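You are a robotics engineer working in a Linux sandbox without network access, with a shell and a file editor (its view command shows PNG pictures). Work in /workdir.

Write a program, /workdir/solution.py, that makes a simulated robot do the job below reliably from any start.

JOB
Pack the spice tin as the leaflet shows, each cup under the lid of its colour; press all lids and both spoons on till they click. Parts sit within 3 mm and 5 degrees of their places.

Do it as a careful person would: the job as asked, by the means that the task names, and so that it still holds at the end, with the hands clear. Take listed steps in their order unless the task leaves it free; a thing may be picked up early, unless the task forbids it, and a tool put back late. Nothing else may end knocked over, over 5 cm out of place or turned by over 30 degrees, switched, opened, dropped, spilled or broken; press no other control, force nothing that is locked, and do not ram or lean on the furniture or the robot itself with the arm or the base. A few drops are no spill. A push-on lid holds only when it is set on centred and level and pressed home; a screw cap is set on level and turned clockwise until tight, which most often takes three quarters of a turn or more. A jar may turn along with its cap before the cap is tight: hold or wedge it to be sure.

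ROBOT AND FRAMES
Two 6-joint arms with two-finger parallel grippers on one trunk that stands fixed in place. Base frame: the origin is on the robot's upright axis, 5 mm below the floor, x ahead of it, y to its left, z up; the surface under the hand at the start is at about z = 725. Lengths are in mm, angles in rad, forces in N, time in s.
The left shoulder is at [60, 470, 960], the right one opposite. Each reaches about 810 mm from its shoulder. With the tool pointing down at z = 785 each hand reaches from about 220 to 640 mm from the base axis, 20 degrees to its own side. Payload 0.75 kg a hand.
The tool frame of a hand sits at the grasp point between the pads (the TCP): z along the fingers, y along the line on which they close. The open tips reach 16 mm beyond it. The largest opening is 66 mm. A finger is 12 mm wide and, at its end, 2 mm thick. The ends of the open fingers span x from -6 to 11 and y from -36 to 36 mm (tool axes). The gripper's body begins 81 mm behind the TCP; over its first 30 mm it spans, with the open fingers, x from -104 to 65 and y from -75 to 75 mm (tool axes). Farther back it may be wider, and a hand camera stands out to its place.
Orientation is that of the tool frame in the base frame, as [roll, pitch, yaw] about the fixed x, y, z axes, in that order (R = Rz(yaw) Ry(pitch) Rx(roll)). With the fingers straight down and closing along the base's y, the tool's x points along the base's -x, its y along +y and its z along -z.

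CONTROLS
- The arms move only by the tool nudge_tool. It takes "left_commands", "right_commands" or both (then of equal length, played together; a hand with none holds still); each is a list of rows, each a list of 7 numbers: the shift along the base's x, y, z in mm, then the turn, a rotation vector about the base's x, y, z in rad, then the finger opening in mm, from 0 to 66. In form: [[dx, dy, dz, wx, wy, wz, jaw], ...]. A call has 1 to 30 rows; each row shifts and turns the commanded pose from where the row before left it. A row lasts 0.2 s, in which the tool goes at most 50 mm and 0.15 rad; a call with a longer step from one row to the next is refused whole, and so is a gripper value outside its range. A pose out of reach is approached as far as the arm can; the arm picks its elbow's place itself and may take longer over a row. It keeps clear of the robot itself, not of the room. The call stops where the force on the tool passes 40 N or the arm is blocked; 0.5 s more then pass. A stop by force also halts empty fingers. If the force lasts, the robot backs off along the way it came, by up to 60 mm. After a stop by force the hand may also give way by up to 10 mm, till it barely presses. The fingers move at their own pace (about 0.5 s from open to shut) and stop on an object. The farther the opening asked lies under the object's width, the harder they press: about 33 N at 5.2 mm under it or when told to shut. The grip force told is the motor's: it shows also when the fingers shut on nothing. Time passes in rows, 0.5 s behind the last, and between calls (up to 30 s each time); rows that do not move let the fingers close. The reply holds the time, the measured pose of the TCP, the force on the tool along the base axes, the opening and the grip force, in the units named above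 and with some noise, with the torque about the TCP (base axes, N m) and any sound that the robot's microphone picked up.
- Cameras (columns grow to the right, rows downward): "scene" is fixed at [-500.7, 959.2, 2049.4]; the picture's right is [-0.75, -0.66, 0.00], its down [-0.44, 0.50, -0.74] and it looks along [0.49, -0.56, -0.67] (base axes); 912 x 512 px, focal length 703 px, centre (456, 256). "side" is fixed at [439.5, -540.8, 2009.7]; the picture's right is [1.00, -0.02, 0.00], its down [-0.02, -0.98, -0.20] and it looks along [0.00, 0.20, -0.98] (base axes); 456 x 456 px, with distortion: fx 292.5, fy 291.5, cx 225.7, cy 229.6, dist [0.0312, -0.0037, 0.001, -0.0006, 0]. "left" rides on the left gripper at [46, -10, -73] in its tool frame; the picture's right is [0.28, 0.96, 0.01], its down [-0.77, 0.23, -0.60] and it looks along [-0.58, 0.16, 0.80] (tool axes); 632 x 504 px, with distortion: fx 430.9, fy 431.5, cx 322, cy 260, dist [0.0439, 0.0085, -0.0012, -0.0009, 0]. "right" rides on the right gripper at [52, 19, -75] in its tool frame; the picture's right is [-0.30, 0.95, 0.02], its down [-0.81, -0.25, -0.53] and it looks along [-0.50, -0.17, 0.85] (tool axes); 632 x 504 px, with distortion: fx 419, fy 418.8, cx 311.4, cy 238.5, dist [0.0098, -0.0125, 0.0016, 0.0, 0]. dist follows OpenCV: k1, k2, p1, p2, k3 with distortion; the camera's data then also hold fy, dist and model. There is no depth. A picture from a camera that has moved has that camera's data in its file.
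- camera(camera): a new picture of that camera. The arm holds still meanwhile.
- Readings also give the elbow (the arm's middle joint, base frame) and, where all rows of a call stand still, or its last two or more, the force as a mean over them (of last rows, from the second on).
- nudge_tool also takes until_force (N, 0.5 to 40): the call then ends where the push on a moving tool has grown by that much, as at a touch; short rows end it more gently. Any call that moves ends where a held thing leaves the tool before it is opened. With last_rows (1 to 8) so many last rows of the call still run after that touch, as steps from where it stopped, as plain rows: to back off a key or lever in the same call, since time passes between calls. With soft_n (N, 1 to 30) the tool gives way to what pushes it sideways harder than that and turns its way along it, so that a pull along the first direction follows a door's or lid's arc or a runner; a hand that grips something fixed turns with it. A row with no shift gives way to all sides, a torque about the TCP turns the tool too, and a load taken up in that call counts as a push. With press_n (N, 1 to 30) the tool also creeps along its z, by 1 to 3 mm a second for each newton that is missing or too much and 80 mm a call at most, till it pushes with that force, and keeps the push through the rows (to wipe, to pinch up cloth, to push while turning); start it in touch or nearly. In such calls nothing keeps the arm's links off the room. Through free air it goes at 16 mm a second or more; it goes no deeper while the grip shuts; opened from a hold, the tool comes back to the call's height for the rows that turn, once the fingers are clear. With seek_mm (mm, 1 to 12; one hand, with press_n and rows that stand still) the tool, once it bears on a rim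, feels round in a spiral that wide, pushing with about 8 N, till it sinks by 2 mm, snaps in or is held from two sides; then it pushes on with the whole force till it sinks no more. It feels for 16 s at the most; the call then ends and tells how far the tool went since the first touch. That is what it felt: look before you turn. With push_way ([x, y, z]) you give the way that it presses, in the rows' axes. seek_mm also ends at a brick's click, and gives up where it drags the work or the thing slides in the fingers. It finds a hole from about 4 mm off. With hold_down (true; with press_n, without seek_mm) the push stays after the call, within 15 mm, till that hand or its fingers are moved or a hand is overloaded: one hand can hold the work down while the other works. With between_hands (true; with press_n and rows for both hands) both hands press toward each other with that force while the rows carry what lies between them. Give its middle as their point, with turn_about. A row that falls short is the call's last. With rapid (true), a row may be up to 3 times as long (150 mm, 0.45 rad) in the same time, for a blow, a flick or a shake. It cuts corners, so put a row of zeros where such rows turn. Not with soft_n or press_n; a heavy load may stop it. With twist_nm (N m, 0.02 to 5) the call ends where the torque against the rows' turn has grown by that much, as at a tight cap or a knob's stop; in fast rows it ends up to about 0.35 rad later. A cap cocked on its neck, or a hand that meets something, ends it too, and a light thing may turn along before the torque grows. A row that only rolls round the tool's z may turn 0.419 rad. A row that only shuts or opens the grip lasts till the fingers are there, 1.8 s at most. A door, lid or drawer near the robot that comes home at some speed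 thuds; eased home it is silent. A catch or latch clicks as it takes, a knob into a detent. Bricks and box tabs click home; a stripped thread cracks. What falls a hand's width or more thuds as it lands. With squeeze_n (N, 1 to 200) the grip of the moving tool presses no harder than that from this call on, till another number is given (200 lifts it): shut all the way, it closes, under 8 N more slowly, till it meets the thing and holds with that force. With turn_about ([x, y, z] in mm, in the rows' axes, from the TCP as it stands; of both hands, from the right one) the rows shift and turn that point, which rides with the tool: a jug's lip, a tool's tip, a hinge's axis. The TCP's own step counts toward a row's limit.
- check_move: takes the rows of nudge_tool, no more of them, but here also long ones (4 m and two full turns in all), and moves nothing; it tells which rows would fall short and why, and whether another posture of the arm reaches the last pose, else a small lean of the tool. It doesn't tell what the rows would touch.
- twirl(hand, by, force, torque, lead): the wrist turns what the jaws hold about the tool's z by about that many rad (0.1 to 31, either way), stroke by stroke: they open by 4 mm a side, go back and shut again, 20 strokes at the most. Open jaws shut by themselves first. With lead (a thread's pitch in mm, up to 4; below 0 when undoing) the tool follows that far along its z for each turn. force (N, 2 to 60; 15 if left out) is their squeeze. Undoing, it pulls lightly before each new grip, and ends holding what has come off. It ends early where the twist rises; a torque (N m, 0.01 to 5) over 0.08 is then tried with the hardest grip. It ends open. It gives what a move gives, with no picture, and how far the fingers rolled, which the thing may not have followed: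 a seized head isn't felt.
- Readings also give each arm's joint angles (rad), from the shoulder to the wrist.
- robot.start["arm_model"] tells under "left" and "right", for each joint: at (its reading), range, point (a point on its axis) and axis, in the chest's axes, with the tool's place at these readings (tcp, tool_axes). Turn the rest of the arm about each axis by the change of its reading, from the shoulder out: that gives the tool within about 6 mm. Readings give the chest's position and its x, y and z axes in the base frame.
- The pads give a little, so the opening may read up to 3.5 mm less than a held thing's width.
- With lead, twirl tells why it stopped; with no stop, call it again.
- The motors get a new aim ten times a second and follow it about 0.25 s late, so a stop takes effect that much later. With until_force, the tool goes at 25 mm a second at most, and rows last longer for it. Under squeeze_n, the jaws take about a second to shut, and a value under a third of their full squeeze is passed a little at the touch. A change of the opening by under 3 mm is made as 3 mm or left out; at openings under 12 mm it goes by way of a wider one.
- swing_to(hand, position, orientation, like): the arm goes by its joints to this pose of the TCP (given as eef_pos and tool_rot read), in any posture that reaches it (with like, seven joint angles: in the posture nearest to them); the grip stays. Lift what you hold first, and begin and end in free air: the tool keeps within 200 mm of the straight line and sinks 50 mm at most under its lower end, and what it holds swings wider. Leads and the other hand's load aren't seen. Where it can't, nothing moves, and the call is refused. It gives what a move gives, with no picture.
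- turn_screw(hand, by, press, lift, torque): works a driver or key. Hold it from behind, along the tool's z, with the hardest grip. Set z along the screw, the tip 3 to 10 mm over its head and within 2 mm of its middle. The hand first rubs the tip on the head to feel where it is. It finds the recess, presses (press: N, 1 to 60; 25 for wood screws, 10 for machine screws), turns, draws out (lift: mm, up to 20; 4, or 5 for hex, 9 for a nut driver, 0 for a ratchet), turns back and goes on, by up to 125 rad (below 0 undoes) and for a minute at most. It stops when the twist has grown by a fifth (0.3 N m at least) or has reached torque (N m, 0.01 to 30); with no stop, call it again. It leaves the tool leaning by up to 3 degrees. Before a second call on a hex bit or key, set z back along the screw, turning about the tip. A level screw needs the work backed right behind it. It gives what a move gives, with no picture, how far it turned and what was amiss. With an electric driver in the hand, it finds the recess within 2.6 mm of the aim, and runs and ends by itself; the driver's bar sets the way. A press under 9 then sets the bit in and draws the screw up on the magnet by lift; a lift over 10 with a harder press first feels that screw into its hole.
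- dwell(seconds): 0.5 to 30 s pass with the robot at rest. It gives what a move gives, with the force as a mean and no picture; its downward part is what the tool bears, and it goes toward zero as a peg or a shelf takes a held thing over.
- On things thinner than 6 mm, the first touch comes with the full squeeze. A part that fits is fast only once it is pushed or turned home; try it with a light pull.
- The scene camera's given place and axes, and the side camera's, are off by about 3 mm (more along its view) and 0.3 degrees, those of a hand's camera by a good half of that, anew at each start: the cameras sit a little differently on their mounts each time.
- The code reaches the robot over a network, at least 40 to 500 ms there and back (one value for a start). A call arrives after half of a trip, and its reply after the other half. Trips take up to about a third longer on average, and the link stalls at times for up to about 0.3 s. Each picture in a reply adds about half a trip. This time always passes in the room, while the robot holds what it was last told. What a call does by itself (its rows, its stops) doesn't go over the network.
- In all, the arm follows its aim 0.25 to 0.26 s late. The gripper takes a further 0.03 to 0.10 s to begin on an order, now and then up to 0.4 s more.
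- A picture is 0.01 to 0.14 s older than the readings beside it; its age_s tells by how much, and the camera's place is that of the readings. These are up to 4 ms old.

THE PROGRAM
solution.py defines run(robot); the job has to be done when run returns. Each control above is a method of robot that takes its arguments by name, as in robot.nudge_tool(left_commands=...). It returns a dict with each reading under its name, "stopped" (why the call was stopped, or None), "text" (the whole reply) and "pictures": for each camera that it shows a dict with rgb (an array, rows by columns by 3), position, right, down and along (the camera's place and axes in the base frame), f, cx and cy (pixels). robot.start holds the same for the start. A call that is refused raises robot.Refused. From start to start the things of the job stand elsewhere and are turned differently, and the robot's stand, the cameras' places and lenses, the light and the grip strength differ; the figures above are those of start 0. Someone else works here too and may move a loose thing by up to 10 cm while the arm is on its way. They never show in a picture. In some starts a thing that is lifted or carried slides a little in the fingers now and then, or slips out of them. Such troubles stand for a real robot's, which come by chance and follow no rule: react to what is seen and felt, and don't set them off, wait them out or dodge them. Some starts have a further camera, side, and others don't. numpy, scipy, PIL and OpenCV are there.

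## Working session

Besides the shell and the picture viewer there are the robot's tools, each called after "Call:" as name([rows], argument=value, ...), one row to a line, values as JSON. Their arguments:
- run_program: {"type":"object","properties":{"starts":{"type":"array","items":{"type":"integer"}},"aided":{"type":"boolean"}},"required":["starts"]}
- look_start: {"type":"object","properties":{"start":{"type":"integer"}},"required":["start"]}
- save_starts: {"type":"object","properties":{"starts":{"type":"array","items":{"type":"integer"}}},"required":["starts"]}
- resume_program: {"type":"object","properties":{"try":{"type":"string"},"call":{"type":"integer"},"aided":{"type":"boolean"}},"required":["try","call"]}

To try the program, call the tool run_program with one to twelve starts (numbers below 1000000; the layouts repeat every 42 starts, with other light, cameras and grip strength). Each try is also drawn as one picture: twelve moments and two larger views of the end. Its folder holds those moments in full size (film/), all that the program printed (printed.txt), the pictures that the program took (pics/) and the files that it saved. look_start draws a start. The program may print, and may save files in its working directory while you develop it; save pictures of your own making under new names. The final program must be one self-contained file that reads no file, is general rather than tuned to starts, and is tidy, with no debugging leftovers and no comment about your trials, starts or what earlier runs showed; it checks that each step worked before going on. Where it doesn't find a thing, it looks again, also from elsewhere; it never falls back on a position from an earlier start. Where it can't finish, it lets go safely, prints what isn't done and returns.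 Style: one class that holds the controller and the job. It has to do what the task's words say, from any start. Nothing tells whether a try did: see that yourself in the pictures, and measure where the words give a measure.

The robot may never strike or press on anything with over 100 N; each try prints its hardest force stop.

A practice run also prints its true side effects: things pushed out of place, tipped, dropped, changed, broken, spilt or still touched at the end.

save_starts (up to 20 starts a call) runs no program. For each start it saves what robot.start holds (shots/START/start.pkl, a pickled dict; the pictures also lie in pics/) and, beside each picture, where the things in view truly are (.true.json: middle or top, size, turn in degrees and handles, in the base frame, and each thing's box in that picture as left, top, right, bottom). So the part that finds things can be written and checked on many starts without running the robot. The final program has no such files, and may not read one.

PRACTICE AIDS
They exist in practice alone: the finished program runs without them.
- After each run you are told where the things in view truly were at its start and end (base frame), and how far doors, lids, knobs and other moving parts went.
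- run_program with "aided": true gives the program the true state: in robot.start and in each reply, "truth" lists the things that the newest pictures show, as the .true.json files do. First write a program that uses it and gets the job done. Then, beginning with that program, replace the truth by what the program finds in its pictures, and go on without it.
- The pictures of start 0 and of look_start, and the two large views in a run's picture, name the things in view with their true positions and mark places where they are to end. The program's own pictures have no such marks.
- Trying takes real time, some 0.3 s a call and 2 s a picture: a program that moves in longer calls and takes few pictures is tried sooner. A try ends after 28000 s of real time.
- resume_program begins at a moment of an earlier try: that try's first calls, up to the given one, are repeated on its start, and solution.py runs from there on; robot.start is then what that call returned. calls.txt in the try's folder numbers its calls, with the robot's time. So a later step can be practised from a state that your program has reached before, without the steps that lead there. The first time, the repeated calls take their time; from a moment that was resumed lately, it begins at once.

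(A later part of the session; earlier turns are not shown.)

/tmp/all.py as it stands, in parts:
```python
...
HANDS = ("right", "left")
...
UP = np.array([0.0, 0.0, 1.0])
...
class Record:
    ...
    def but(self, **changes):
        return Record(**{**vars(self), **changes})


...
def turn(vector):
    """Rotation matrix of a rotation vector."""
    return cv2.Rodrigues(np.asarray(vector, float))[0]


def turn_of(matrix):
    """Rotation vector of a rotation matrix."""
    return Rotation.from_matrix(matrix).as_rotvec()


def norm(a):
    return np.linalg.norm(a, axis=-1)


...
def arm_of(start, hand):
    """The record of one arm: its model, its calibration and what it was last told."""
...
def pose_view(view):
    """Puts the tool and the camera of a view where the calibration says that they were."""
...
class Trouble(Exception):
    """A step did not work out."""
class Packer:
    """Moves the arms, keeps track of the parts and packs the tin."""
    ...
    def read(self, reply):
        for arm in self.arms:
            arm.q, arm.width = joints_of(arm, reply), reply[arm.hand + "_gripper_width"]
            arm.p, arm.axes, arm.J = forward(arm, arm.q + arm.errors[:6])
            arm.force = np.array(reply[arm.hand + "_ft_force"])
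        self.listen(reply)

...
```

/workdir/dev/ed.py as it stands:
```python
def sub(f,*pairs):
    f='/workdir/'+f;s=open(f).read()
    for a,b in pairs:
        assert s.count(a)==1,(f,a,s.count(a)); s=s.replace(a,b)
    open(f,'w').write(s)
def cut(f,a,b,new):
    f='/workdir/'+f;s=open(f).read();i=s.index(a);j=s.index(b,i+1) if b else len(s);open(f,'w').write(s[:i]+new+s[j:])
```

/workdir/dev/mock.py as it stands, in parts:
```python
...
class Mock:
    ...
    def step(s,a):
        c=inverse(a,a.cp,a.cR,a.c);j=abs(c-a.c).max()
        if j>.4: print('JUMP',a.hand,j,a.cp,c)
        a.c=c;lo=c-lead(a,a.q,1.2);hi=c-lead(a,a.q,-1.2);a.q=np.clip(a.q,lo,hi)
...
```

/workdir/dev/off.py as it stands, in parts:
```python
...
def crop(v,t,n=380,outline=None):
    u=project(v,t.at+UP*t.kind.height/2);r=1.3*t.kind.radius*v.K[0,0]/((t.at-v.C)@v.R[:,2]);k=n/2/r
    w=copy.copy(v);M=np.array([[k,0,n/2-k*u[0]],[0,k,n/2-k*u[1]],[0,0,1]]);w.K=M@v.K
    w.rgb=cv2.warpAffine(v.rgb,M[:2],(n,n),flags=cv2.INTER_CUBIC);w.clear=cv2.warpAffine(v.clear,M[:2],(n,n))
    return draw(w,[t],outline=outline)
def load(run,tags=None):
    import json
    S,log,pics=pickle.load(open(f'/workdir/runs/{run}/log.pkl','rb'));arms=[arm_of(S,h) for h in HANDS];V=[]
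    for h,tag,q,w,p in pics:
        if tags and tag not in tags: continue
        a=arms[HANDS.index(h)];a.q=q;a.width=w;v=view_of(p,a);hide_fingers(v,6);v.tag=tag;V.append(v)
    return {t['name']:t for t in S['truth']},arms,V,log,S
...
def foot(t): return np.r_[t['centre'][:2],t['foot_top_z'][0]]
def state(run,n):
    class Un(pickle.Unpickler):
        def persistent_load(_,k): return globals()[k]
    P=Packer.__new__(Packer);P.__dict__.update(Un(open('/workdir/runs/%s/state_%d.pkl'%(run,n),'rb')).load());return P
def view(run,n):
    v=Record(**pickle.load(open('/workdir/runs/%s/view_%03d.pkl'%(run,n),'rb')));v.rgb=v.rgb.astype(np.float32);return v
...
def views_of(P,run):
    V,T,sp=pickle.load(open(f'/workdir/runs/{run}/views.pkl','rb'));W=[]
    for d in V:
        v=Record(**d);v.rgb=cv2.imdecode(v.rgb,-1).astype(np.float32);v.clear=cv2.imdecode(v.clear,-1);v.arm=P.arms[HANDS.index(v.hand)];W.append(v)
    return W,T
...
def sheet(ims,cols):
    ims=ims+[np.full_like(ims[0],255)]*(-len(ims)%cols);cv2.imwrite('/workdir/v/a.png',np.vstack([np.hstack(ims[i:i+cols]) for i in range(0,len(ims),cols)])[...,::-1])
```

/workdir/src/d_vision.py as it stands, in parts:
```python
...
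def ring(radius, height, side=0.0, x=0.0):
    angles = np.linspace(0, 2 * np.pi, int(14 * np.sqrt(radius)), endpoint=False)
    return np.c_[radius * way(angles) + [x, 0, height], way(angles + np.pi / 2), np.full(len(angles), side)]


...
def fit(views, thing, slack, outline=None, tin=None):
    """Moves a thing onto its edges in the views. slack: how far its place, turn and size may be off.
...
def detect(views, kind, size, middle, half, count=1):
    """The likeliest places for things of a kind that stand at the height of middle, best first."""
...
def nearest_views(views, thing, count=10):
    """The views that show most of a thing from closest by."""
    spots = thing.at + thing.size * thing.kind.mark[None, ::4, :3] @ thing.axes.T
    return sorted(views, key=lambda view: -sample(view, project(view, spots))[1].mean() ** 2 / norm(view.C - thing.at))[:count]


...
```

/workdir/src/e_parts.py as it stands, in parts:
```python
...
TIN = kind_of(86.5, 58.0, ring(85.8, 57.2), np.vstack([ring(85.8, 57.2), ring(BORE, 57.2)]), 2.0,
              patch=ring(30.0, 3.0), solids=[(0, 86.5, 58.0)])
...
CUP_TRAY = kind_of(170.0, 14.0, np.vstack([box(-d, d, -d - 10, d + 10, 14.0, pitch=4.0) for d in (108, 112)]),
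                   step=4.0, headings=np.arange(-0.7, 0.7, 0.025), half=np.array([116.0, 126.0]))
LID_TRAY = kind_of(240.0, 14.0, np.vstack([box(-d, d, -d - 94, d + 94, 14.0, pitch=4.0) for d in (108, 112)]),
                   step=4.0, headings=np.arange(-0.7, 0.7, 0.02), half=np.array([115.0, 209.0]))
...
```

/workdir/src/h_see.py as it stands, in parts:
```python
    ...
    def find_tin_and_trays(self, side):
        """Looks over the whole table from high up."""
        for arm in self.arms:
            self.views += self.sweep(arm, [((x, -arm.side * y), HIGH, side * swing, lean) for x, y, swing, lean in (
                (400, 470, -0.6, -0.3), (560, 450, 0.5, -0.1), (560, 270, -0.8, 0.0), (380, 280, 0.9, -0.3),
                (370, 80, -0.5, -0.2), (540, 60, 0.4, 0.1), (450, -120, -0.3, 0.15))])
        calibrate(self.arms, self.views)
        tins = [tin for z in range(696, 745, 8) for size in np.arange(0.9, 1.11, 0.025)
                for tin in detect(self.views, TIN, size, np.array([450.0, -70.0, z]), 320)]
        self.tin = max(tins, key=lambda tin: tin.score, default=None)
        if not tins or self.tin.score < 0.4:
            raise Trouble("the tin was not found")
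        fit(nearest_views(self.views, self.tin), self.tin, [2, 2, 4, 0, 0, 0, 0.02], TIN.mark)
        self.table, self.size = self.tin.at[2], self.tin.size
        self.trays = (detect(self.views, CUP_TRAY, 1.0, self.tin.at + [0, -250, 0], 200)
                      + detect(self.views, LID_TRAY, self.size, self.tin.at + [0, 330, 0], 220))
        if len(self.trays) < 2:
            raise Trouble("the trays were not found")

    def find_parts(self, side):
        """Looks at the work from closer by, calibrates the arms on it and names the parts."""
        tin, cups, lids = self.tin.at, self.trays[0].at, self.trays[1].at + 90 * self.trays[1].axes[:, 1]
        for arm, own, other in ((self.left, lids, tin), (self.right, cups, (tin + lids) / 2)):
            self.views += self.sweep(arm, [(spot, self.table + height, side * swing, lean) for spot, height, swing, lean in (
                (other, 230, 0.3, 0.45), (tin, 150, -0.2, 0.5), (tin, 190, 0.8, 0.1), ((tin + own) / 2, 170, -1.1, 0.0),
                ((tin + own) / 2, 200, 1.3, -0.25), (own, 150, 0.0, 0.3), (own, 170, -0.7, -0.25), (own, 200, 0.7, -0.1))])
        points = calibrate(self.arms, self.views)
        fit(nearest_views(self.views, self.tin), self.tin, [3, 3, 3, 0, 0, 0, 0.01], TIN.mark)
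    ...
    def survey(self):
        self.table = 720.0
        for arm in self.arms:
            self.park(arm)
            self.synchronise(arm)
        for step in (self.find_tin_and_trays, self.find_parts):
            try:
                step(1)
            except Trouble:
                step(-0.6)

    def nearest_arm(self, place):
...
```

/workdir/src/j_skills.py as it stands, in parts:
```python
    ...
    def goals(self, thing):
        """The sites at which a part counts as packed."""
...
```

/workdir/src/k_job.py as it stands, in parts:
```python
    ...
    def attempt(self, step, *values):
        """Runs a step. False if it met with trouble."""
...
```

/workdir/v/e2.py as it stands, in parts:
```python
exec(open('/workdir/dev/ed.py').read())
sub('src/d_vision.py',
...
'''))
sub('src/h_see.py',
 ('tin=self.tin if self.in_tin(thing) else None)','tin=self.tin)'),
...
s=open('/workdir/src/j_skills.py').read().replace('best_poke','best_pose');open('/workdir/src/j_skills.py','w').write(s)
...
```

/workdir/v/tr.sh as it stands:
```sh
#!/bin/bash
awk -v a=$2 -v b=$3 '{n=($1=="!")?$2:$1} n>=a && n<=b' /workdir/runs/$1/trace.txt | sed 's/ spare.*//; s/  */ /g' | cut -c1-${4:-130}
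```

```bash
cd /workdir && cat src/c_calib.py; cat > v/q4.py <<'E'
exec(open('/workdir/dev/off.py').read())
run='049_start18'
S=pickle.load(open('shots/18/start.pkl','rb'))
P=Packer.__new__(Packer);P.arms=[arm_of(S,h) for h in HANDS]
V,T=views_of(P,run);print(len(V))
sheet([cv2.resize(v.rgb.astype(np.uint8),None,fx=.3,fy=.3) for v in V],8)
print([np.round(v.slop[:3],1) for v in V][:14])
E
python v/q4.py
```

```text
# ---------------------------------------------------------------- calibration

def find_features(view):
    sift = cv2.SIFT_create(1200, contrastThreshold=0.012, enable_precise_upscale=True)
    spots, looks = sift.detectAndCompute(view.rgb.mean(2).astype(np.uint8), view.clear)
    small = [i for i, spot in enumerate(spots) if spot.size < 10]
    view.spots, view.looks, view.matches = np.zeros((0, 2)), np.zeros((0, 128), np.float32), {}
    if small:
        view.spots = (np.array([spots[i].pt for i in small]) - view.K[:2, 2]) / np.diag(view.K)[:2]
        view.looks = np.sqrt(looks[small] / np.maximum(looks[small].sum(1, keepdims=True), 1))


def match_features(a, b):
    """Pairs of indices of the features that two views have in common."""
    nothing = np.zeros((0, 2), int)
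    if min(len(a.spots), len(b.spots)) < 15:
        return nothing
    alike, each = a.looks @ b.looks.T, np.arange(len(a.spots))
    best = np.argpartition(-alike, 1, axis=1)[:, :2]
    apart = np.sqrt(np.maximum(2 - 2 * alike[each[:, None], best], 0))
    pairs = np.c_[each, best[:, 0]][(apart[:, 0] < 0.78 * apart[:, 1]) & (alike.argmax(0)[best[:, 0]] == each)]
    if len(pairs) < 15:
        return nothing
    fits = cv2.findEssentialMat(a.spots[pairs[:, 0]], b.spots[pairs[:, 1]], np.eye(3), cv2.RANSAC, 0.99, 0.003)[1]
    return pairs[fits[:, 0] > 0] if fits is not None and fits.sum() >= 12 else nothing


def feature_tracks(views):
    """For each sighting of a shared feature: its view, its feature and its place in the view."""
    for view in views:
        if not hasattr(view, "spots"):
            find_features(view)
    first = np.cumsum([0] + [len(view.spots) for view in views])
    links = []
    for i, view in enumerate(views):
        for j in range(i):
            if j not in view.matches:
                view.matches[j] = match_features(view, views[j])
            links.append(view.matches[j] + [first[i], first[j]])
    links = np.vstack(links)
    graph = sparse.coo_matrix((np.ones(len(links)), links.T), shape=(first[-1], first[-1]))
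    track = connected_components(graph, directed=False)[1]
    shared = np.bincount(track)[track] >= 2
    return (np.repeat(np.arange(len(views)), np.diff(first))[shared],
            np.unique(track[shared], return_inverse=True)[1], np.vstack([v.spots for v in views])[shared])


def block_rows(blocks, columns, count):
    """A sparse matrix with one block in each row of blocks."""
    n, height, width = blocks.shape
    return sparse.bsr_matrix((blocks, columns, np.arange(n + 1)), shape=(n * height, count * width)).tocsr()


def calibrate(arms, views):
    """Fits the joints' zeros and the cameras' brackets to the views. Returns the points seen."""
    seen_in, track, spots = feature_tracks(views)
    count, size = track.max() + 1, 12 * len(arms)
    prior = np.r_[np.tile(np.repeat([0.008, 0.04, 1.7, 0.003], 3), len(arms)),
                  np.tile(np.repeat([0.15, 0.0005], 3), len(views))] ** -2.0
    trust = np.ones(len(track))
    for pixels in (60, 40, 25, 15, 10, 6, 4, 2.5, 1.5, 1, 0.8, 0.7, 0.6, 0.6, 0.6, 0.6):
        C, R = np.array([v.C for v in views])[seen_in], np.array([v.R for v in views])[seen_in]
        rays = np.einsum("nij,nj->ni", R, np.c_[spots, np.ones(len(spots))])
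        rays /= norm(rays)[:, None]
        across = (np.eye(3) - rays[:, :, None] * rays[:, None]) * (trust[:, None, None] + 1e-6)
        normal, pull = np.tile(1e-12 * np.eye(3), (count, 1, 1)), np.zeros((count, 3, 1))
        np.add.at(normal, track, across)
        np.add.at(pull, track, across @ C[:, :, None])
        points = np.linalg.solve(normal, pull)[:, :, 0]
        reach = points[track] - C
        local = np.einsum("ni,nij->nj", reach, R)
        depth = np.clip(local[:, 2], 50, 900)
        miss = 400 * (spots - local[:, :2] / depth[:, None])
        trust = (300 / depth) ** 2 / (1 + (norm(miss) / pixels) ** 2) ** 2
        weight = (depth == local[:, 2]) / (1 + (norm(miss) / pixels) ** 2) / max(0.3, pixels / 10)
        slope = np.zeros((len(track), 2, 3))
        slope[:, 0, 0] = slope[:, 1, 1] = 1
        slope[:, :, 2] = -local[:, :2] / depth[:, None]
        slope = (400 * weight / depth)[:, None, None] * slope @ R.transpose(0, 2, 1)
        by_view = block_rows(np.concatenate([-slope, np.cross(slope, reach[:, None])], 2), seen_in, len(views))
        by_point = block_rows(slope, track, count)
        firm = np.tile(1e-9 * np.eye(3), (count, 1, 1))
        np.add.at(firm, track, slope.transpose(0, 2, 1) @ slope)
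        spread = np.linalg.inv(firm)
        tie = by_view.T @ by_point
        lean_on, rest = tie @ block_rows(spread, np.arange(count), count), (miss * weight[:, None]).ravel()
        chain = np.zeros((6 * len(views), len(prior)))
        for i, view in enumerate(views):
            carry, at = np.eye(6), 12 * HANDS.index(view.arm.hand)
            carry[:3, 3:] = np.cross(np.eye(3), view.C - view.p).T
            chain[6 * i:6 * i + 6, at:at + 12] = carry @ np.c_[view.J, np.kron(np.eye(2), view.axes)]
            chain[6 * i:6 * i + 6, size + 6 * i:size + 6 * i + 6] = carry
        state = np.concatenate([arm.errors for arm in arms] + [view.slop for view in views])
        state += np.linalg.solve(chain.T @ (by_view.T @ by_view - lean_on @ tie.T).toarray() @ chain + np.diag(prior),
                                 chain.T @ (by_view.T @ rest - lean_on @ (by_point.T @ rest)) - prior * state)
        for arm, errors in zip(arms, state[:size].reshape(-1, 12)):
            arm.errors = errors
        for view, slop in zip(views, state[size:].reshape(-1, 6)):
            view.slop = slop
            pose_view(view)
    sure = (np.bincount(track, norm(miss) < 1) >= 3) & (np.trace(spread, axis1=1, axis2=2) < 4 ** 2)
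    return points[sure]
46
[array([ 0.2, -0. , -0.2]), array([-0. , -0.1,  0.1]), array([ 0.1, -0. ,  0. ]), array([0.1, 0.1, 0.1]), array([ 0. ,  0. , -0.1]), array([-0. ,  0.1, -0. ]), array([ 0.1, -0. ,  0.1]), array([-0. , -0. , -0.1]), array([0. , 0.1, 0. ]), array([ 0. , -0.2,  0.1]), array([ 0.1, -0.1, -0. ]), array([-0. ,  0.2, -0.1]), array([-0.1,  0.1, -0. ]), array([-0.2,  0.1,  0. ])]
```

View /workdir/v/a.png

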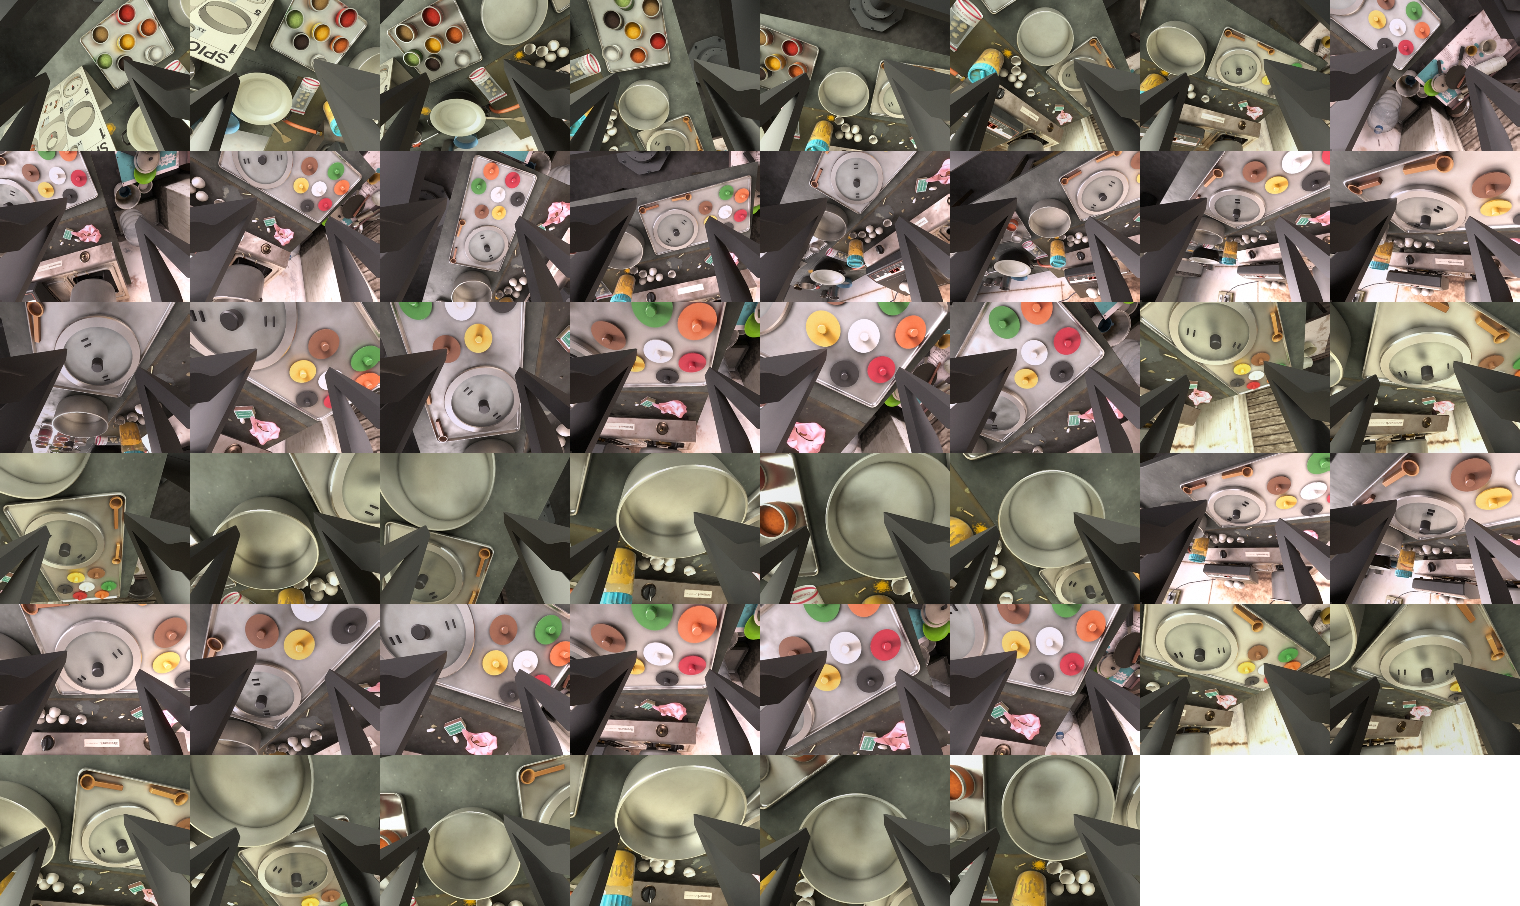

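```bash
cd /workdir && cat > v/q5.py <<'E'
exec(open('/workdir/dev/off.py').read())
for run in sys.argv[1:]:
    st=int(run.split('start')[1])
    S=pickle.load(open(f'shots/{st}/start.pkl','rb'))
    P=Packer.__new__(Packer);P.arms=[arm_of(S,h) for h in HANDS]
    V,T=views_of(P,run);V=V[:14];t0=time.time()
    tins=[tin for z in range(696,745,8) for size in np.arange(0.9,1.11,0.025) for tin in detect(V,TIN,size,np.array([450.,-70,z]),320)]
    tins.sort(key=lambda t:-t.score);tt=foot(T['round spice tin']);print(run,tt,'%.0fs'%(time.time()-t0));seen=[]
    for t in tins:
        if all(norm((t.at-o)[:2])>30 for o in seen) and len(seen)<3:
            seen.append(t.at);a,s=t.at,t.size;r=fit(nearest_views(V,t),t,[2,2,4,0,0,0,.02],TIN.mark)
            f=fit(nearest_views(V,t),t.but(),[.3,.3,.3,0,0,0,0],ring(86.,57.2,57.2))
            print('  ',a,'%.3f score %.2f'%(s,t.score),t.at-tt,'%.3f'%t.size,np.array(r),np.array(f))
E
python v/q5.py 049_start18 049_start11 049_start34 049_start21 046_start10
```

```text
049_start18 [ 494. -105.  727.] 9s
   [ 494. -104.  728.] 1.050 score 0.78 [-0.43  1.22  2.01] 1.048 [0.97 7.14] [0.81 7.27]
   [468. 126. 696.] 0.900 score 0.70 [-24.81 230.9  -31.44] 0.890 [0.99 7.24] [0.65 7.5 ]
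049_start11 [294. -59. 725.] 10s
   [298. -58. 728.] 1.025 score 0.72 [4.52 1.23 0.8 ] 1.038 [0.97 5.05] [0.91 5.15]
   [342. 164. 696.] 1.075 score 0.45 [ 50.25 222.36 -42.17] 1.068 [0.93 5.75] [0.68 5.88]
   [330. 136. 744.] 1.075 score 0.25 [ 35.44 195.2   20.08] 1.073 [0.24 5.16] [0.23 5.25]
049_start34 [376.  39. 726.] 9s
   [374.  40. 728.] 1.000 score 0.72 [-1.07  0.76 -1.08] 1.001 [0.96 6.72] [0.78 6.76]
   [ 676. -296.  744.] 1.100 score 0.46 [ 297.08 -334.59   22.77] 1.093 [0.55 4.84] [0.39 5.  ]
049_start21 [503. -89. 710.] 9s
   [498. -88. 712.] 0.950 score 0.75 [-4.15  0.21  0.09] 0.950 [0.97 7.4 ] [0.73 7.6 ]
   [548. 186. 696.] 0.925 score 0.38 [ 44.53 273.24 -16.08] 0.934 [0.33 7.44] [0.29 7.6 ]
   [468. -72. 728.] 1.050 score 0.24 [-32.64  16.14  14.92] 1.063 [0.26 7.33] [0.22 7.45]
046_start10 [505.  59. 714.] 9s
   [502.  60. 712.] 0.950 score 0.73 [-2.39  0.23 -1.04] 0.945 [0.98 7.85] [0.74 7.88]
   [470.  68. 744.] 1.000 score 0.20 [-35.68   8.98  30.41] 0.992 [0.25 7.01] [0.26 7.05]
```

```bash
cd /workdir && cat > v/e3.py <<'E'
exec(open('/workdir/dev/ed.py').read())
cut('src/h_see.py','        self.tin = max(tins,','    def find_parts(','''        layouts = []
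        for tin in sorted(tins, key=lambda tin: -tin.score):
            if tin.score > 0.4 and all(norm((tin.at - layout[0].at)[:2]) > 40 for layout in layouts):
                fit(nearest_views(self.views, tin), tin, [2, 2, 4, 0, 0, 0, 0.02], TIN.mark)
                layouts.append([tin] + detect(self.views, CUP_TRAY, 1.0, tin.at + [0, -250, 0], 200)
                               + detect(self.views, LID_TRAY, tin.size, tin.at + [0, 330, 0], 220))
        best = max(layouts, key=lambda layout: sum(thing.score for thing in layout), default=[])
        if len(best) < 3:
            raise Trouble("the tin and the trays were not found")
        self.tin, *self.trays = best
        self.table, self.size = self.tin.at[2], self.tin.size

''')
sub('src/h_see.py',('''        for step in (self.find_tin_and_trays, self.find_parts):
            try:
                step(1)
            except Trouble:
                step(-0.6)
''','''        if not any(self.attempt(self.find_tin_and_trays, side) and self.attempt(self.find_parts, side) for side in (1, -0.6)):
            raise self.trouble
'''))
E
python v/e3.py; cat > v/q5.py <<'E'
exec(open('/workdir/dev/off.py').read())
for run in sys.argv[1:]:
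    st=int(run.split('start')[1])
    S=pickle.load(open(f'shots/{st}/start.pkl','rb'))
    P=Packer.__new__(Packer);P.arms=[arm_of(S,h) for h in HANDS]
    V,T=views_of(P,run);P.views=V[:14];P.sweep=lambda *a:[]
    for v in P.views: v.slop=np.zeros(6);pose_view(v)
    _d=detect
    def detect(v,k,*a):
        r=_d(v,k,*a)
        if k is not TIN: print('   ',a[1],[round(t.score,2) for t in r])
        return r
    P.find_tin_and_trays(1);detect=_d;print(run,P.tin.at-foot(T['round spice tin']),P.size,P.tin.score)
E
python v/q5.py 049_start18 049_start11; bash v/tr.sh 049_start11 516 560 170; bash v/tr.sh 049_start21 593 630 170
```

```text
    [ 468.53 -124.47  696.81] [np.float64(0.25)]
    [468.53 455.53 696.81] [np.float64(0.28)]
    [ 492.79 -354.04  730.87] [np.float64(0.43)]
    [492.79 225.96 730.87] [np.float64(0.47)]
049_start18 [-1.21  0.96  3.87] 1.047065011675529 0.7173152565956116
    [ 298.12 -307.66  726.26] [np.float64(0.45)]
    [298.12 272.34 726.26] [np.float64(0.51)]
    [343.81 -86.82 693.51] [np.float64(0.2)]
    [343.81 493.18 693.51] [np.float64(0.28)]
049_start11 [4.12 1.34 1.26] 1.0381727629021382 0.7175025939941406
516 989.5 l goal [272.7 -14.7 828.5] miss [-0.8 1. -1.5] [ 1.9 1.3 -1.3] F [-1. 3.1 -8.9] w 28.1
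517 993.2 l goal [ 330. 339.5 1085. ] miss [1.6 0.5 1.9] [ 2.5 -5.5 2.3] F [12.5 -7.5 7.5] w 28.1
518 996.5 r goal [ 260. -123.7 900.6] miss [-0. 0.6 1.4] [ 7.7 -1.4 -0.1] F [0.5 1.4 6.4] w 66.1
520 1000.4 r goal [ 270. -182.1 900.6] miss [ 1.3 -0.2 -0.6] [-1.8 2.3 0.2] F [10. 10.5 -1.2] w 66.1
 521 SEE [299.5 -58.5 725.1] head 181.0 ti ti wh ye bl re gr or br [0.8 1.1 0.4 1.5 1.2 0.2 1. ]
 521 STRAIGHTEN red lid [ 0.6 -1.4 0. ] [ 0.1 0.8 0.8 -0.8 0.3 -0.2 0.6 -1.4 1. -0.7 0.2 -0.1 -0.4 0.9]
522 1004.9 r goal [ 325.5 -111.6 860.4] miss [0.4 0.5 1. ] [ 3.2 -4.2 6.2] F [0.6 2.4 6. ] w 66.1
 524 SEE [299.2 -58.7 725.4] head 181.0 ti ti wh re gr br [1. 1.1 0.4 1.3 1.2 0.2 0.7]
525 1009.0 r goal [ 332.2 -107.7 808.9] miss [0.6 0.3 0.3] [ 2.8 -1.9 3.7] F [0.5 0.1 5.3] w 27.0
527 1012.4 r goal [ 332.1 -107.8 799.9] miss [-0.1 0.4 0.2] [ 0.8 -0.5 -3.1] F [2.8 2.6 5.7] w 27.0
 529 GUIDE [-0. 0.5 1. ] to [0] calls 4
532 1021.5 r goal [ 331.6 -108.1 830.3] miss [-1.5 -1.6 -3. ] [-8.9 6.4 0.3] F [ 0.1 -0.4 -9. ] w 27.0
 532 SEEN [ 0.7 -1.2 0. ]
533 1023.7 r goal [ 260. -121.9 900.6] miss [1. 0.9 0.9] [ 2.9 1.2 -1.6] F [ 7. 13.9 -2.5] w 66.1
535 1027.6 r goal [ 269.6 -179.9 900.6] miss [ 0.4 0.2 -0.3] [ 1.8 -2.8 -6.7] F [10.7 10.6 -1.8] w 66.1
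 536 SEE [299.5 -58.5 725.1] head 181.0 ti ti wh ye bl re gr or br [0.8 1.1 0.3 1.6 1.2 0.2 0.8]
 536 STRAIGHTEN red lid [ 0.6 -1.4 0. ] [ 0. 0.8 0.7 -0.8 0.2 -0.2 0.6 -1.4 0.9 -0.8 0.1 -0.1 -0.4 0.7]
537 1032.0 r goal [ 325.5 -111.7 860.3] miss [1.1 0.6 0.9] [ 3.8 -3.7 4. ] F [1.2 3. 5.3] w 66.1
 539 SEE [299.3 -58.5 725.1] head 181.0 ti ti wh re gr br [1.1 1.1 0.3 1.3 1.1 0.2 0.9]
540 1036.1 r goal [ 332.3 -107.6 808.7] miss [1.9 0.6 1.6] [ 7.4 -2.3 -2.3] F [2. 2.9 6.3] w 27.0
541 1038.0 r goal [ 332.3 -107.7 803.7] miss [-0.5 0. 1.5] [-0.7 0.9 -0.3] F [2.9 2.4 5.7] w 27.0
 544 GUIDE [-0.3 0.8 0.8] to [0] calls 4
547 1048.7 r goal [ 331.5 -108. 829.5] miss [-0.8 -1.7 -3. ] [-12.7 6.2 -1.3] F [-0.7 -1. -9.4] w 27.0
 547 SEEN [ 0.7 -1.1 0. ]
548 1050.8 r goal [ 260. -121.8 900.6] miss [0.4 0.9 0.9] [ 1.3 -1.2 0.3] F [ 6.7 13.5 -1.9] w 66.1
550 1054.7 r goal [ 269.7 -179.8 900.6] miss [0.4 0.8 1.2] [ 1.4 -4.9 -3.6] F [10.1 11.4 -0.8] w 66.1
 551 SEE [299.4 -58.5 725. ] head 181.0 ti ti wh ye bl re gr or br [0.9 1.2 0.3 1.5 1.2 0.3 1. ]
 551 STRAIGHTEN red lid [ 0.7 -1.4 0. ] [ 0.2 0.9 0.9 -0.8 0.3 -0.1 0.7 -1.4 1. -0.7 0.3 -0. -0.4 0.9]
552 1059.2 r goal [ 325.4 -111.7 860.3] miss [-0. -0.4 0.8] [ 2.3 -2.4 -1. ] F [2.1 2.6 6.1] w 66.1
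 554 SEE [299.4 -58.6 725.5] head 181.0 ti ti wh re gr br [1. 1.2 0.3 1.3 1.2 0.3 0.8]
555 1063.3 r goal [ 332.5 -107.7 809.1] miss [1.2 0.7 1.5] [ 4.2 -3.1 -3.7] F [1.7 2.6 5.2] w 27.0
556 1065.2 r goal [ 332.4 -107.8 804.1] miss [-0.9 0.6 0.6] [ 1. -1.7 0.8] F [2.6 2.1 5.3] w 27.0
557 1066.9 r goal [ 332.4 -107.8 800.1] miss [0.2 0.4 0.5] [-0.3 -1. 3.7] F [1.6 2.7 6.4] w 27.0
 559 GUIDE [-0.1 0.1 0.2] to [0] calls 4
593 1036.9 r goal [465.8 -81.3 813.2] miss [ 0.7 0.2 -0.5] [ 1. 0.2 -0.1] F [-2.2 -0.8 -8.2] w 25.9
594 1039.6 r goal [297.2 -72.7 886.1] miss [1.9 0.9 0.7] [ 4. -3.8 2.6] F [ 8.2 14.8 -5.3] w 65.9
596 1043.1 r goal [ 347.5 -156.2 886.1] miss [0.7 0.9 1.1] [-4.1 4.3 -2.9] F [12. 9.8 -2.8] w 65.9
 597 SEE [419.9 -55.7 711. ] head 29.9 ti ti wh ye bl re gr or br [1. 0.9 2.2 0.8 1.6 0.6 0.9]
 597 STRAIGHTEN black lid [ 1.2 -1.8 0. ] [-0.2 -0.9 0.3 -0.9 1.2 -1.8 0.7 -0.3 0.2 -1.6 0. -0.6 0. 0.9]
598 1046.9 r goal [400. -17.7 839.2] miss [-0.8 1.2 2.6] [ 6. -5.4 3. ] F [0.7 3.2 4.5] w 65.9
 600 SEE [419.9 -55.4 710.8] head 30.0 ti ti wh ye bl re gr or br [1. 1.1 2. 0.8 1.5 0.4 0.9]
601 1050.6 r goal [420.6 -4.7 789.3] miss [-1.3 -1.8 -1. ] [-5.2 4.4 4.8] F [-5.1 -6.1 4.1] w 25.9
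602 1052.2 r goal [420.7 -4.6 784.3] miss [1.1 1.6 0.5] [ 0.3 -0.2 -1.3] F [-13.7 -19.2 2.2] w 25.9
603 1053.7 r goal [420.7 -4.6 780.3] miss [0.2 0.3 0.1] [ 2.6 -1.4 -2.2] F [3.2 5.4 4.6] w 25.9
 605 GUIDE [ 0.2 0.1 -0.6] to [0] calls 4
608 1061.6 r goal [420.1 -5.4 809.8] miss [ 0.6 0.3 -0.7] [ 0. 0.8 -1.6] F [-0.6 -0.4 -8.5] w 25.9
 608 SEEN [ 1. -1.7 0. ]
609 1063.8 r goal [296. -73.3 886.1] miss [1.3 1.1 0.9] [ 0.4 -1.8 1.6] F [ 7.7 15. -3.1] w 65.9
611 1067.3 r goal [ 346.4 -156.7 886.1] miss [ 1.1 -0. 1.9] [ 1.9 -2.1 0.2] F [11.8 11.3 -3.3] w 65.9
 612 SEE [419.9 -55.9 710.7] head 29.9 ti ti wh ye bl re gr or br [1. 1. 2.2 0.8 1.7 0.8 0.9]
 612 STRAIGHTEN black lid [ 1.4 -1.8 0. ] [-0.2 -0.9 0.4 -0.9 1.4 -1.8 0.8 -0.3 0.3 -1.7 0.1 -0.7 0.2 0.8]
613 1070.5 r goal [404.1 -22.9 838.9] miss [ 0.4 -0.3 -1.3] [ 0.7 -2.1 -2.2] F [ 0.7 -2. 4. ] w 65.9
 615 SEE [419.7 -55.3 710.8] head 29.9 ti ti wh ye bl re or br [1.2 1.2 1.9 1. 1.7 0.5 0.8]
616 1074.0 r goal [420.5 -4.6 789.3] miss [-2. -2.4 -2.6] [-8.3 7.9 -2.1] F [ -8.8 -11.7 4.7] w 25.9
617 1075.6 r goal [420.6 -4.4 784.3] miss [0.7 1. 1.2] [ 4.6 -4. -0. ] F [-13.6 -17.7 3.4] w 25.9
618 1077.1 r goal [420.6 -4.5 780.3] miss [1.2 2. 1.6] [ 5.8 -3.3 0.2] F [2.5 3.7 4.7] w 25.9
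619 1078.8 r goal [420.5 -4.6 775.9] miss [0. 0.5 0.9] [-1.6 0.7 1.1] F [3. 4.2 5.3] w 25.9
 620 GUIDE [ 0. 0.5 -0.3] to [0] calls 4
623 1085.1 r goal [420.3 -4.7 810.6] miss [ 0.2 -0.4 2.4] [-1.4 0.2 -1.1] F [ 6.4 10.4 -7.5] w 25.9
 623 SEEN [ 1.1 -1.6 0. ]
624 1087.2 r goal [295.8 -73.3 886.1] miss [1.7 1.1 1.5] [ 6.6 -2.4 2. ] F [ 8.2 14.6 -3.5] w 65.9
626 1090.7 r goal [ 346.2 -156.7 886.1] miss [0.6 0.2 0. ] [-0.6 1.3 0.2] F [12.1 10.1 -3.3] w 65.9
 627 SEE [420.1 -55.9 710.7] head 30.0 ti ti wh ye re gr or br [1. 1. 1.9 0.8 1.7 0.7 0.8]
 627 STRAIGHTEN black lid [ 1.1 -1.6 0. ] [-0.2 -1. 0.4 -1. 1.1 -1.6 0.7 -0.3 0.3 -1.6 -0. -0.7 0.3 0.8]
628 1094.5 r goal [400. -17.7 838.9] miss [ 0.3 -0.2 0.9] [ 3.9 -5.4 0.8] F [2.1 4. 6.1] w 65.9
 630 SEE [419.7 -55.4 710.8] head 29.9 ti ti wh ye bl re gr or br [1. 1.2 1.9 0.8 1.5 0.5 0.8]
```

```bash
cd /workdir && bash v/tr.sh 049_start27 944 996 150; ls runs/049_start27/fit_9[4-9]* | xargs -n1 basename | tr '\n' ' '; cat v/sh.py
```

```text
944 1700.3 l goal [473.9 -71. 836.6] miss [-0.3 0.6 2.3] [0.4 1.1 2.5] F [ 0. 0.7 -8.7] w 36.8
 944 TRANSFER second spoon
946 1711.6 l goal [423.7 143.3 806.1] miss [ 2.1 -2.1 0.2] [-5.1 -0.3 2.4] F [-7.5 8.5 2.9] w 65.5
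949 1716.2 l goal [410. 206.5 751.6] miss [ 0.3 -0.7 -0.4] [-5.8 -0.6 0.5] F [-6.6 5. 6. ] w 19.9
953 1722.3 l goal [410.1 206.6 735. ] miss [-0.9 0.8 -0.6] [1.8 0.9 1.4] F [-12.3 11.6 7.1] w 19.9
 953 GUIDE [-0.9 0.8 -0.6] to [0] calls 4
955 1726.4 l goal [409.6 207. 839.5] miss [-1.1 0.7 -4. ] [ 5. 7.8 -0.5] F [ 0.3 0.5 -8.7] w 6.6
 956 HOLD second spoon w 6.6 [-0.2 -0.5 -0.7] [ 0.9 -1.5 3.2]
958 1738.0 l goal [434.1 -70.2 839.5] miss [-1.7 -2.1 3.6] [-3.7 -4.4 -6.7] F [ 17.8 -27. -4.5] w 6.6
 959 HOLD second spoon w 6.6 [ 1. 0.5 -1.3] [ -9.5 -33. -45. ]
 959 SEE [475. -73.1 714.2] head 211.2 ti gl [0.8 1.5 0.7 1.5 1.6 0.8 1.2]
960 1740.0 l goal [425.7 -82.9 830.7] miss [ 0.6 2. -1. ] [1. 3.8 4.4] F [-17. 24.6 1.5] w 6.6
961 1741.8 l goal [425.7 -83. 808.3] miss [-0.6 1.4 -1.6] [ 8.9 4.1 -1.7] F [-14.3 22.6 5.2] w 6.6
 961 GUIDE [-0.7 1.6 14.6] to [16.3] calls 1
962 1743.6 l goal [425.7 -82.9 805.3] miss [ 1. -0.1 -0.2] [-1. -2.8 1.9] F [ 8.8 -12. -1.4] w 6.6
963 1745.0 l goal [425.6 -82.9 802.7] miss [ 0.8 -1. 2.7] [-2.5 -2.3 -0.8] F [ 8.3 -11.3 0.7] w 6.6
964 1746.6 l goal [425.6 -82.9 800.2] miss [-0.2 -0.3 -0.9] [-1.7 -2.5 -1.9] F [ 5.5 -6.6 4.9] w 6.6
 965 GUIDE [-0.1 -0.4 3.2] to [2] calls 4
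 966 GUIDE [ 0.5 -1.2 6.3] to [1.] calls 1
968 1753.1 l goal [424.6 -83.4 832.6] miss [-0.1 0.5 1.5] [-5.3 -4.4 4.4] F [ 6.2 -9.4 -7.5] w 19.6
969 1757.0 l goal [ 330.1 339.6 1085. ] miss [2.1 2.3 0.7] [-0.4 -3.9 -0.4] F [12.4 -6.9 4.7] w 19.6
970 1760.0 r goal [ 431.3 -102.2 881.2] miss [-1.4 2.1 0.1] [ 2. -1.1 8.5] F [-1.2 -1. 3.7] w 66.1
 972 SEE [475.6 -73.6 714.3] head 211.2 ti gl [0.8 1.5 0.7 1.5 1.6 0.8 1.2]
 972 TROUBLE push_in the second spoon lies off its place
 972 TROUBLE put the second spoon did not click
 972 TRANSFER second spoon
973 1765.3 r goal [ 439.3 -111. 885.9] miss [0.6 0.3 1.4] [-1.3 -4.2 -1.9] F [12. 11.7 -2.3] w 66.1
976 1769.8 r goal [424.1 -86.3 810.1] miss [0.3 1.6 0.9] [-1.9 -3.1 5.5] F [0.9 1.2 5.4] w 19.6
977 1771.6 r goal [424.1 -86.3 805.1] miss [ 0.3 -0.6 -0.4] [-1.4 2. -4.5] F [-1.5 -0.7 4.3] w 19.6
 980 GUIDE [ 0.3 -0.6 0. ] to [0] calls 4
983 1781.8 r goal [424.7 -86.8 831. ] miss [-1.8 -1.8 -4.5] [-5.6 7.4 0.1] F [-0.3 -1.1 -7.8] w 19.6
 983 TROUBLE _transfer the fingers missed the second spoon
 983 TRANSFER second spoon
984 1783.4 r goal [ 439.3 -109.8 885.7] miss [ 1.2 0.8 -0.3] [-0.3 2.5 -1.7] F [ 2.5 3.4 -7.2] w 66.1
987 1788.1 r goal [425.4 -88. 810.1] miss [ 0.8 -0.3 0.7] [-0.6 2.2 2.6] F [2.9 2.4 5.6] w 19.6
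 991 GUIDE [ 0.9 -0.1 -0.4] to [0] calls 4
994 1799.3 r goal [426.2 -88.1 830.6] miss [-0.8 -0.8 -3.7] [-5.2 4. -0.3] F [-0.1 -0.8 -8. ] w 19.6
 994 TROUBLE _transfer the fingers missed the second spoon
 994 TRANSFER second spoon
995 1800.9 r goal [ 440.9 -111.3 885.8] miss [-1.1 0.5 0.1] [ 0.8 -3.5 1.7] F [16.6 15.3 -2.3] w 66.1
fit_948_1.jpg fit_956_1.jpg fit_959_1.jpg fit_959_2.jpg fit_972_1.jpg fit_972_2.jpg fit_972_3.jpg fit_975_1.jpg fit_986_1.jpg fit_997_1.jpg import sys,pickle,cv2,numpy as np,glob
# sh.py run cols scale items (N = raw view, N_k = fit picture)
run,cols,sc=glob.glob('/workdir/runs/'+sys.argv[1])[0],int(sys.argv[2]),float(sys.argv[3]);ims=[]
for it in sys.argv[4:]:
    if '_' in it: n,k=it.split('_');im=cv2.imread('%s/fit_%03d_%s.jpg'%(run,int(n),k))
    else:
        v=pickle.load(open('%s/view_%03d.pkl'%(run,int(it)),'rb'));im=np.ascontiguousarray(v['rgb'][...,::-1]);cv2.putText(im,it,(5,20),0,.6,(255,0,255),2)
    if im is not None: ims.append(cv2.resize(im,None,fx=sc,fy=sc,interpolation=cv2.INTER_AREA if sc<1 else cv2.INTER_CUBIC))
ims+=[ims[0]*0]*(-len(ims)%cols);cv2.imwrite('/workdir/v/a.png',np.vstack([np.hstack(ims[i:i+cols]) for i in range(0,len(ims),cols)]))
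```

```bash
cd /workdir && python v/sh.py 049_start27 3 0.9 956_1 959_1 959_2 972_1 972_3 975_1
```

```text
(no output)
```

View /workdir/v/a.png

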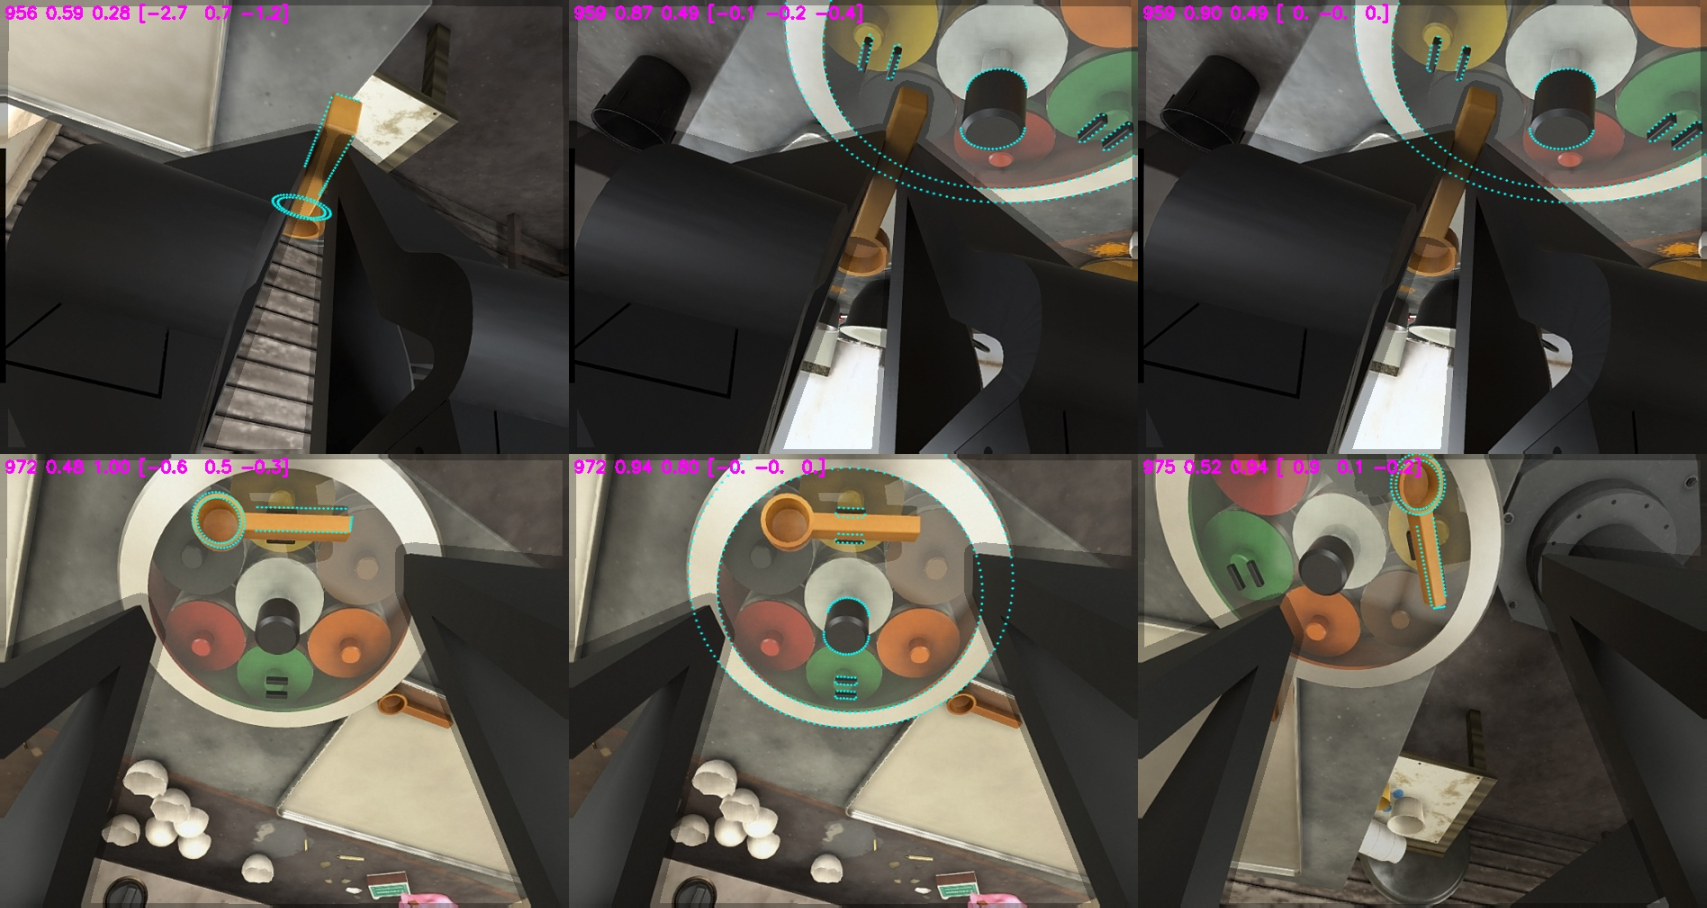

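```bash
cd /workdir && cat > v/q6.py <<'E'
exec(open('/workdir/dev/off.py').read())
run='049_start27';P=state(run,972);s=P.spoons[0];clip=P.goals(s)[0];print(s.name,clip.axes.T@(s.at-clip.at))
V=[view(run,n) for n in (972,975,986,1030)]
best=None
for dz in (0,3,6):
  for roll in (-.3,0,.3):
    t=s.but(at=clip.at+UP*dz,axes=clip.axes@turn([roll,0,0]));r=fit(V[:2],t,[1.5,1.5,2,.1,.1,.03,0]);print(dz,roll,np.array(r),clip.axes.T@(t.at-clip.at),turn_of(clip.axes.T@t.axes))
    if best is None or r[0]>best[0]: best=(r[0],t)
t=best[1]
sheet([crop(v,t,420) for v in V]+[crop(v,t,420,outline=t.kind.outline[:1]) for v in V],4)
E
python v/q6.py; grep -n "^98[0-3] \|^ *98[0-3]" runs/049_start27/calls.txt | cut -c1-200
```

```text
second spoon [ 4.11 -3.41 -0.4 ]
0 -0.3 [0.46 1.92] [ 3.87 -3.89  1.57] [-0.49  0.02 -0.01]
0 0 [0.55 1.94] [ 4.36 -2.9  -0.12] [ 0.04 -0.1  -0.  ]
0 0.3 [0.58 1.94] [ 4.13 -0.55  1.07] [ 0.29 -0.06  0.02]
3 -0.3 [0.48 1.89] [ 3.43 -3.47  4.75] [-0.22  0.13  0.02]
3 0 [0.48 1.91] [ 3.25 -3.19  1.39] [0.08 0.03 0.03]
3 0.3 [0.57 1.94] [ 3.92 -0.76  1.56] [ 0.28 -0.05  0.02]
6 -0.3 [0.38 1.95] [ 1.63 -3.72  2.84] [-0.27  0.11 -0.02]
6 0 [0.47 1.9 ] [ 2.74 -2.75  6.84] [0.09 0.15 0.02]
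6 0.3 [0.56 1.94] [ 3.99 -0.6   1.59] [ 0.29 -0.05  0.02]
980:980 1776.2 s nudge_tool
981:981 1777.6 s nudge_tool
982:982 1779.6 s nudge_tool
983:983 1781.8 s nudge_tool
```

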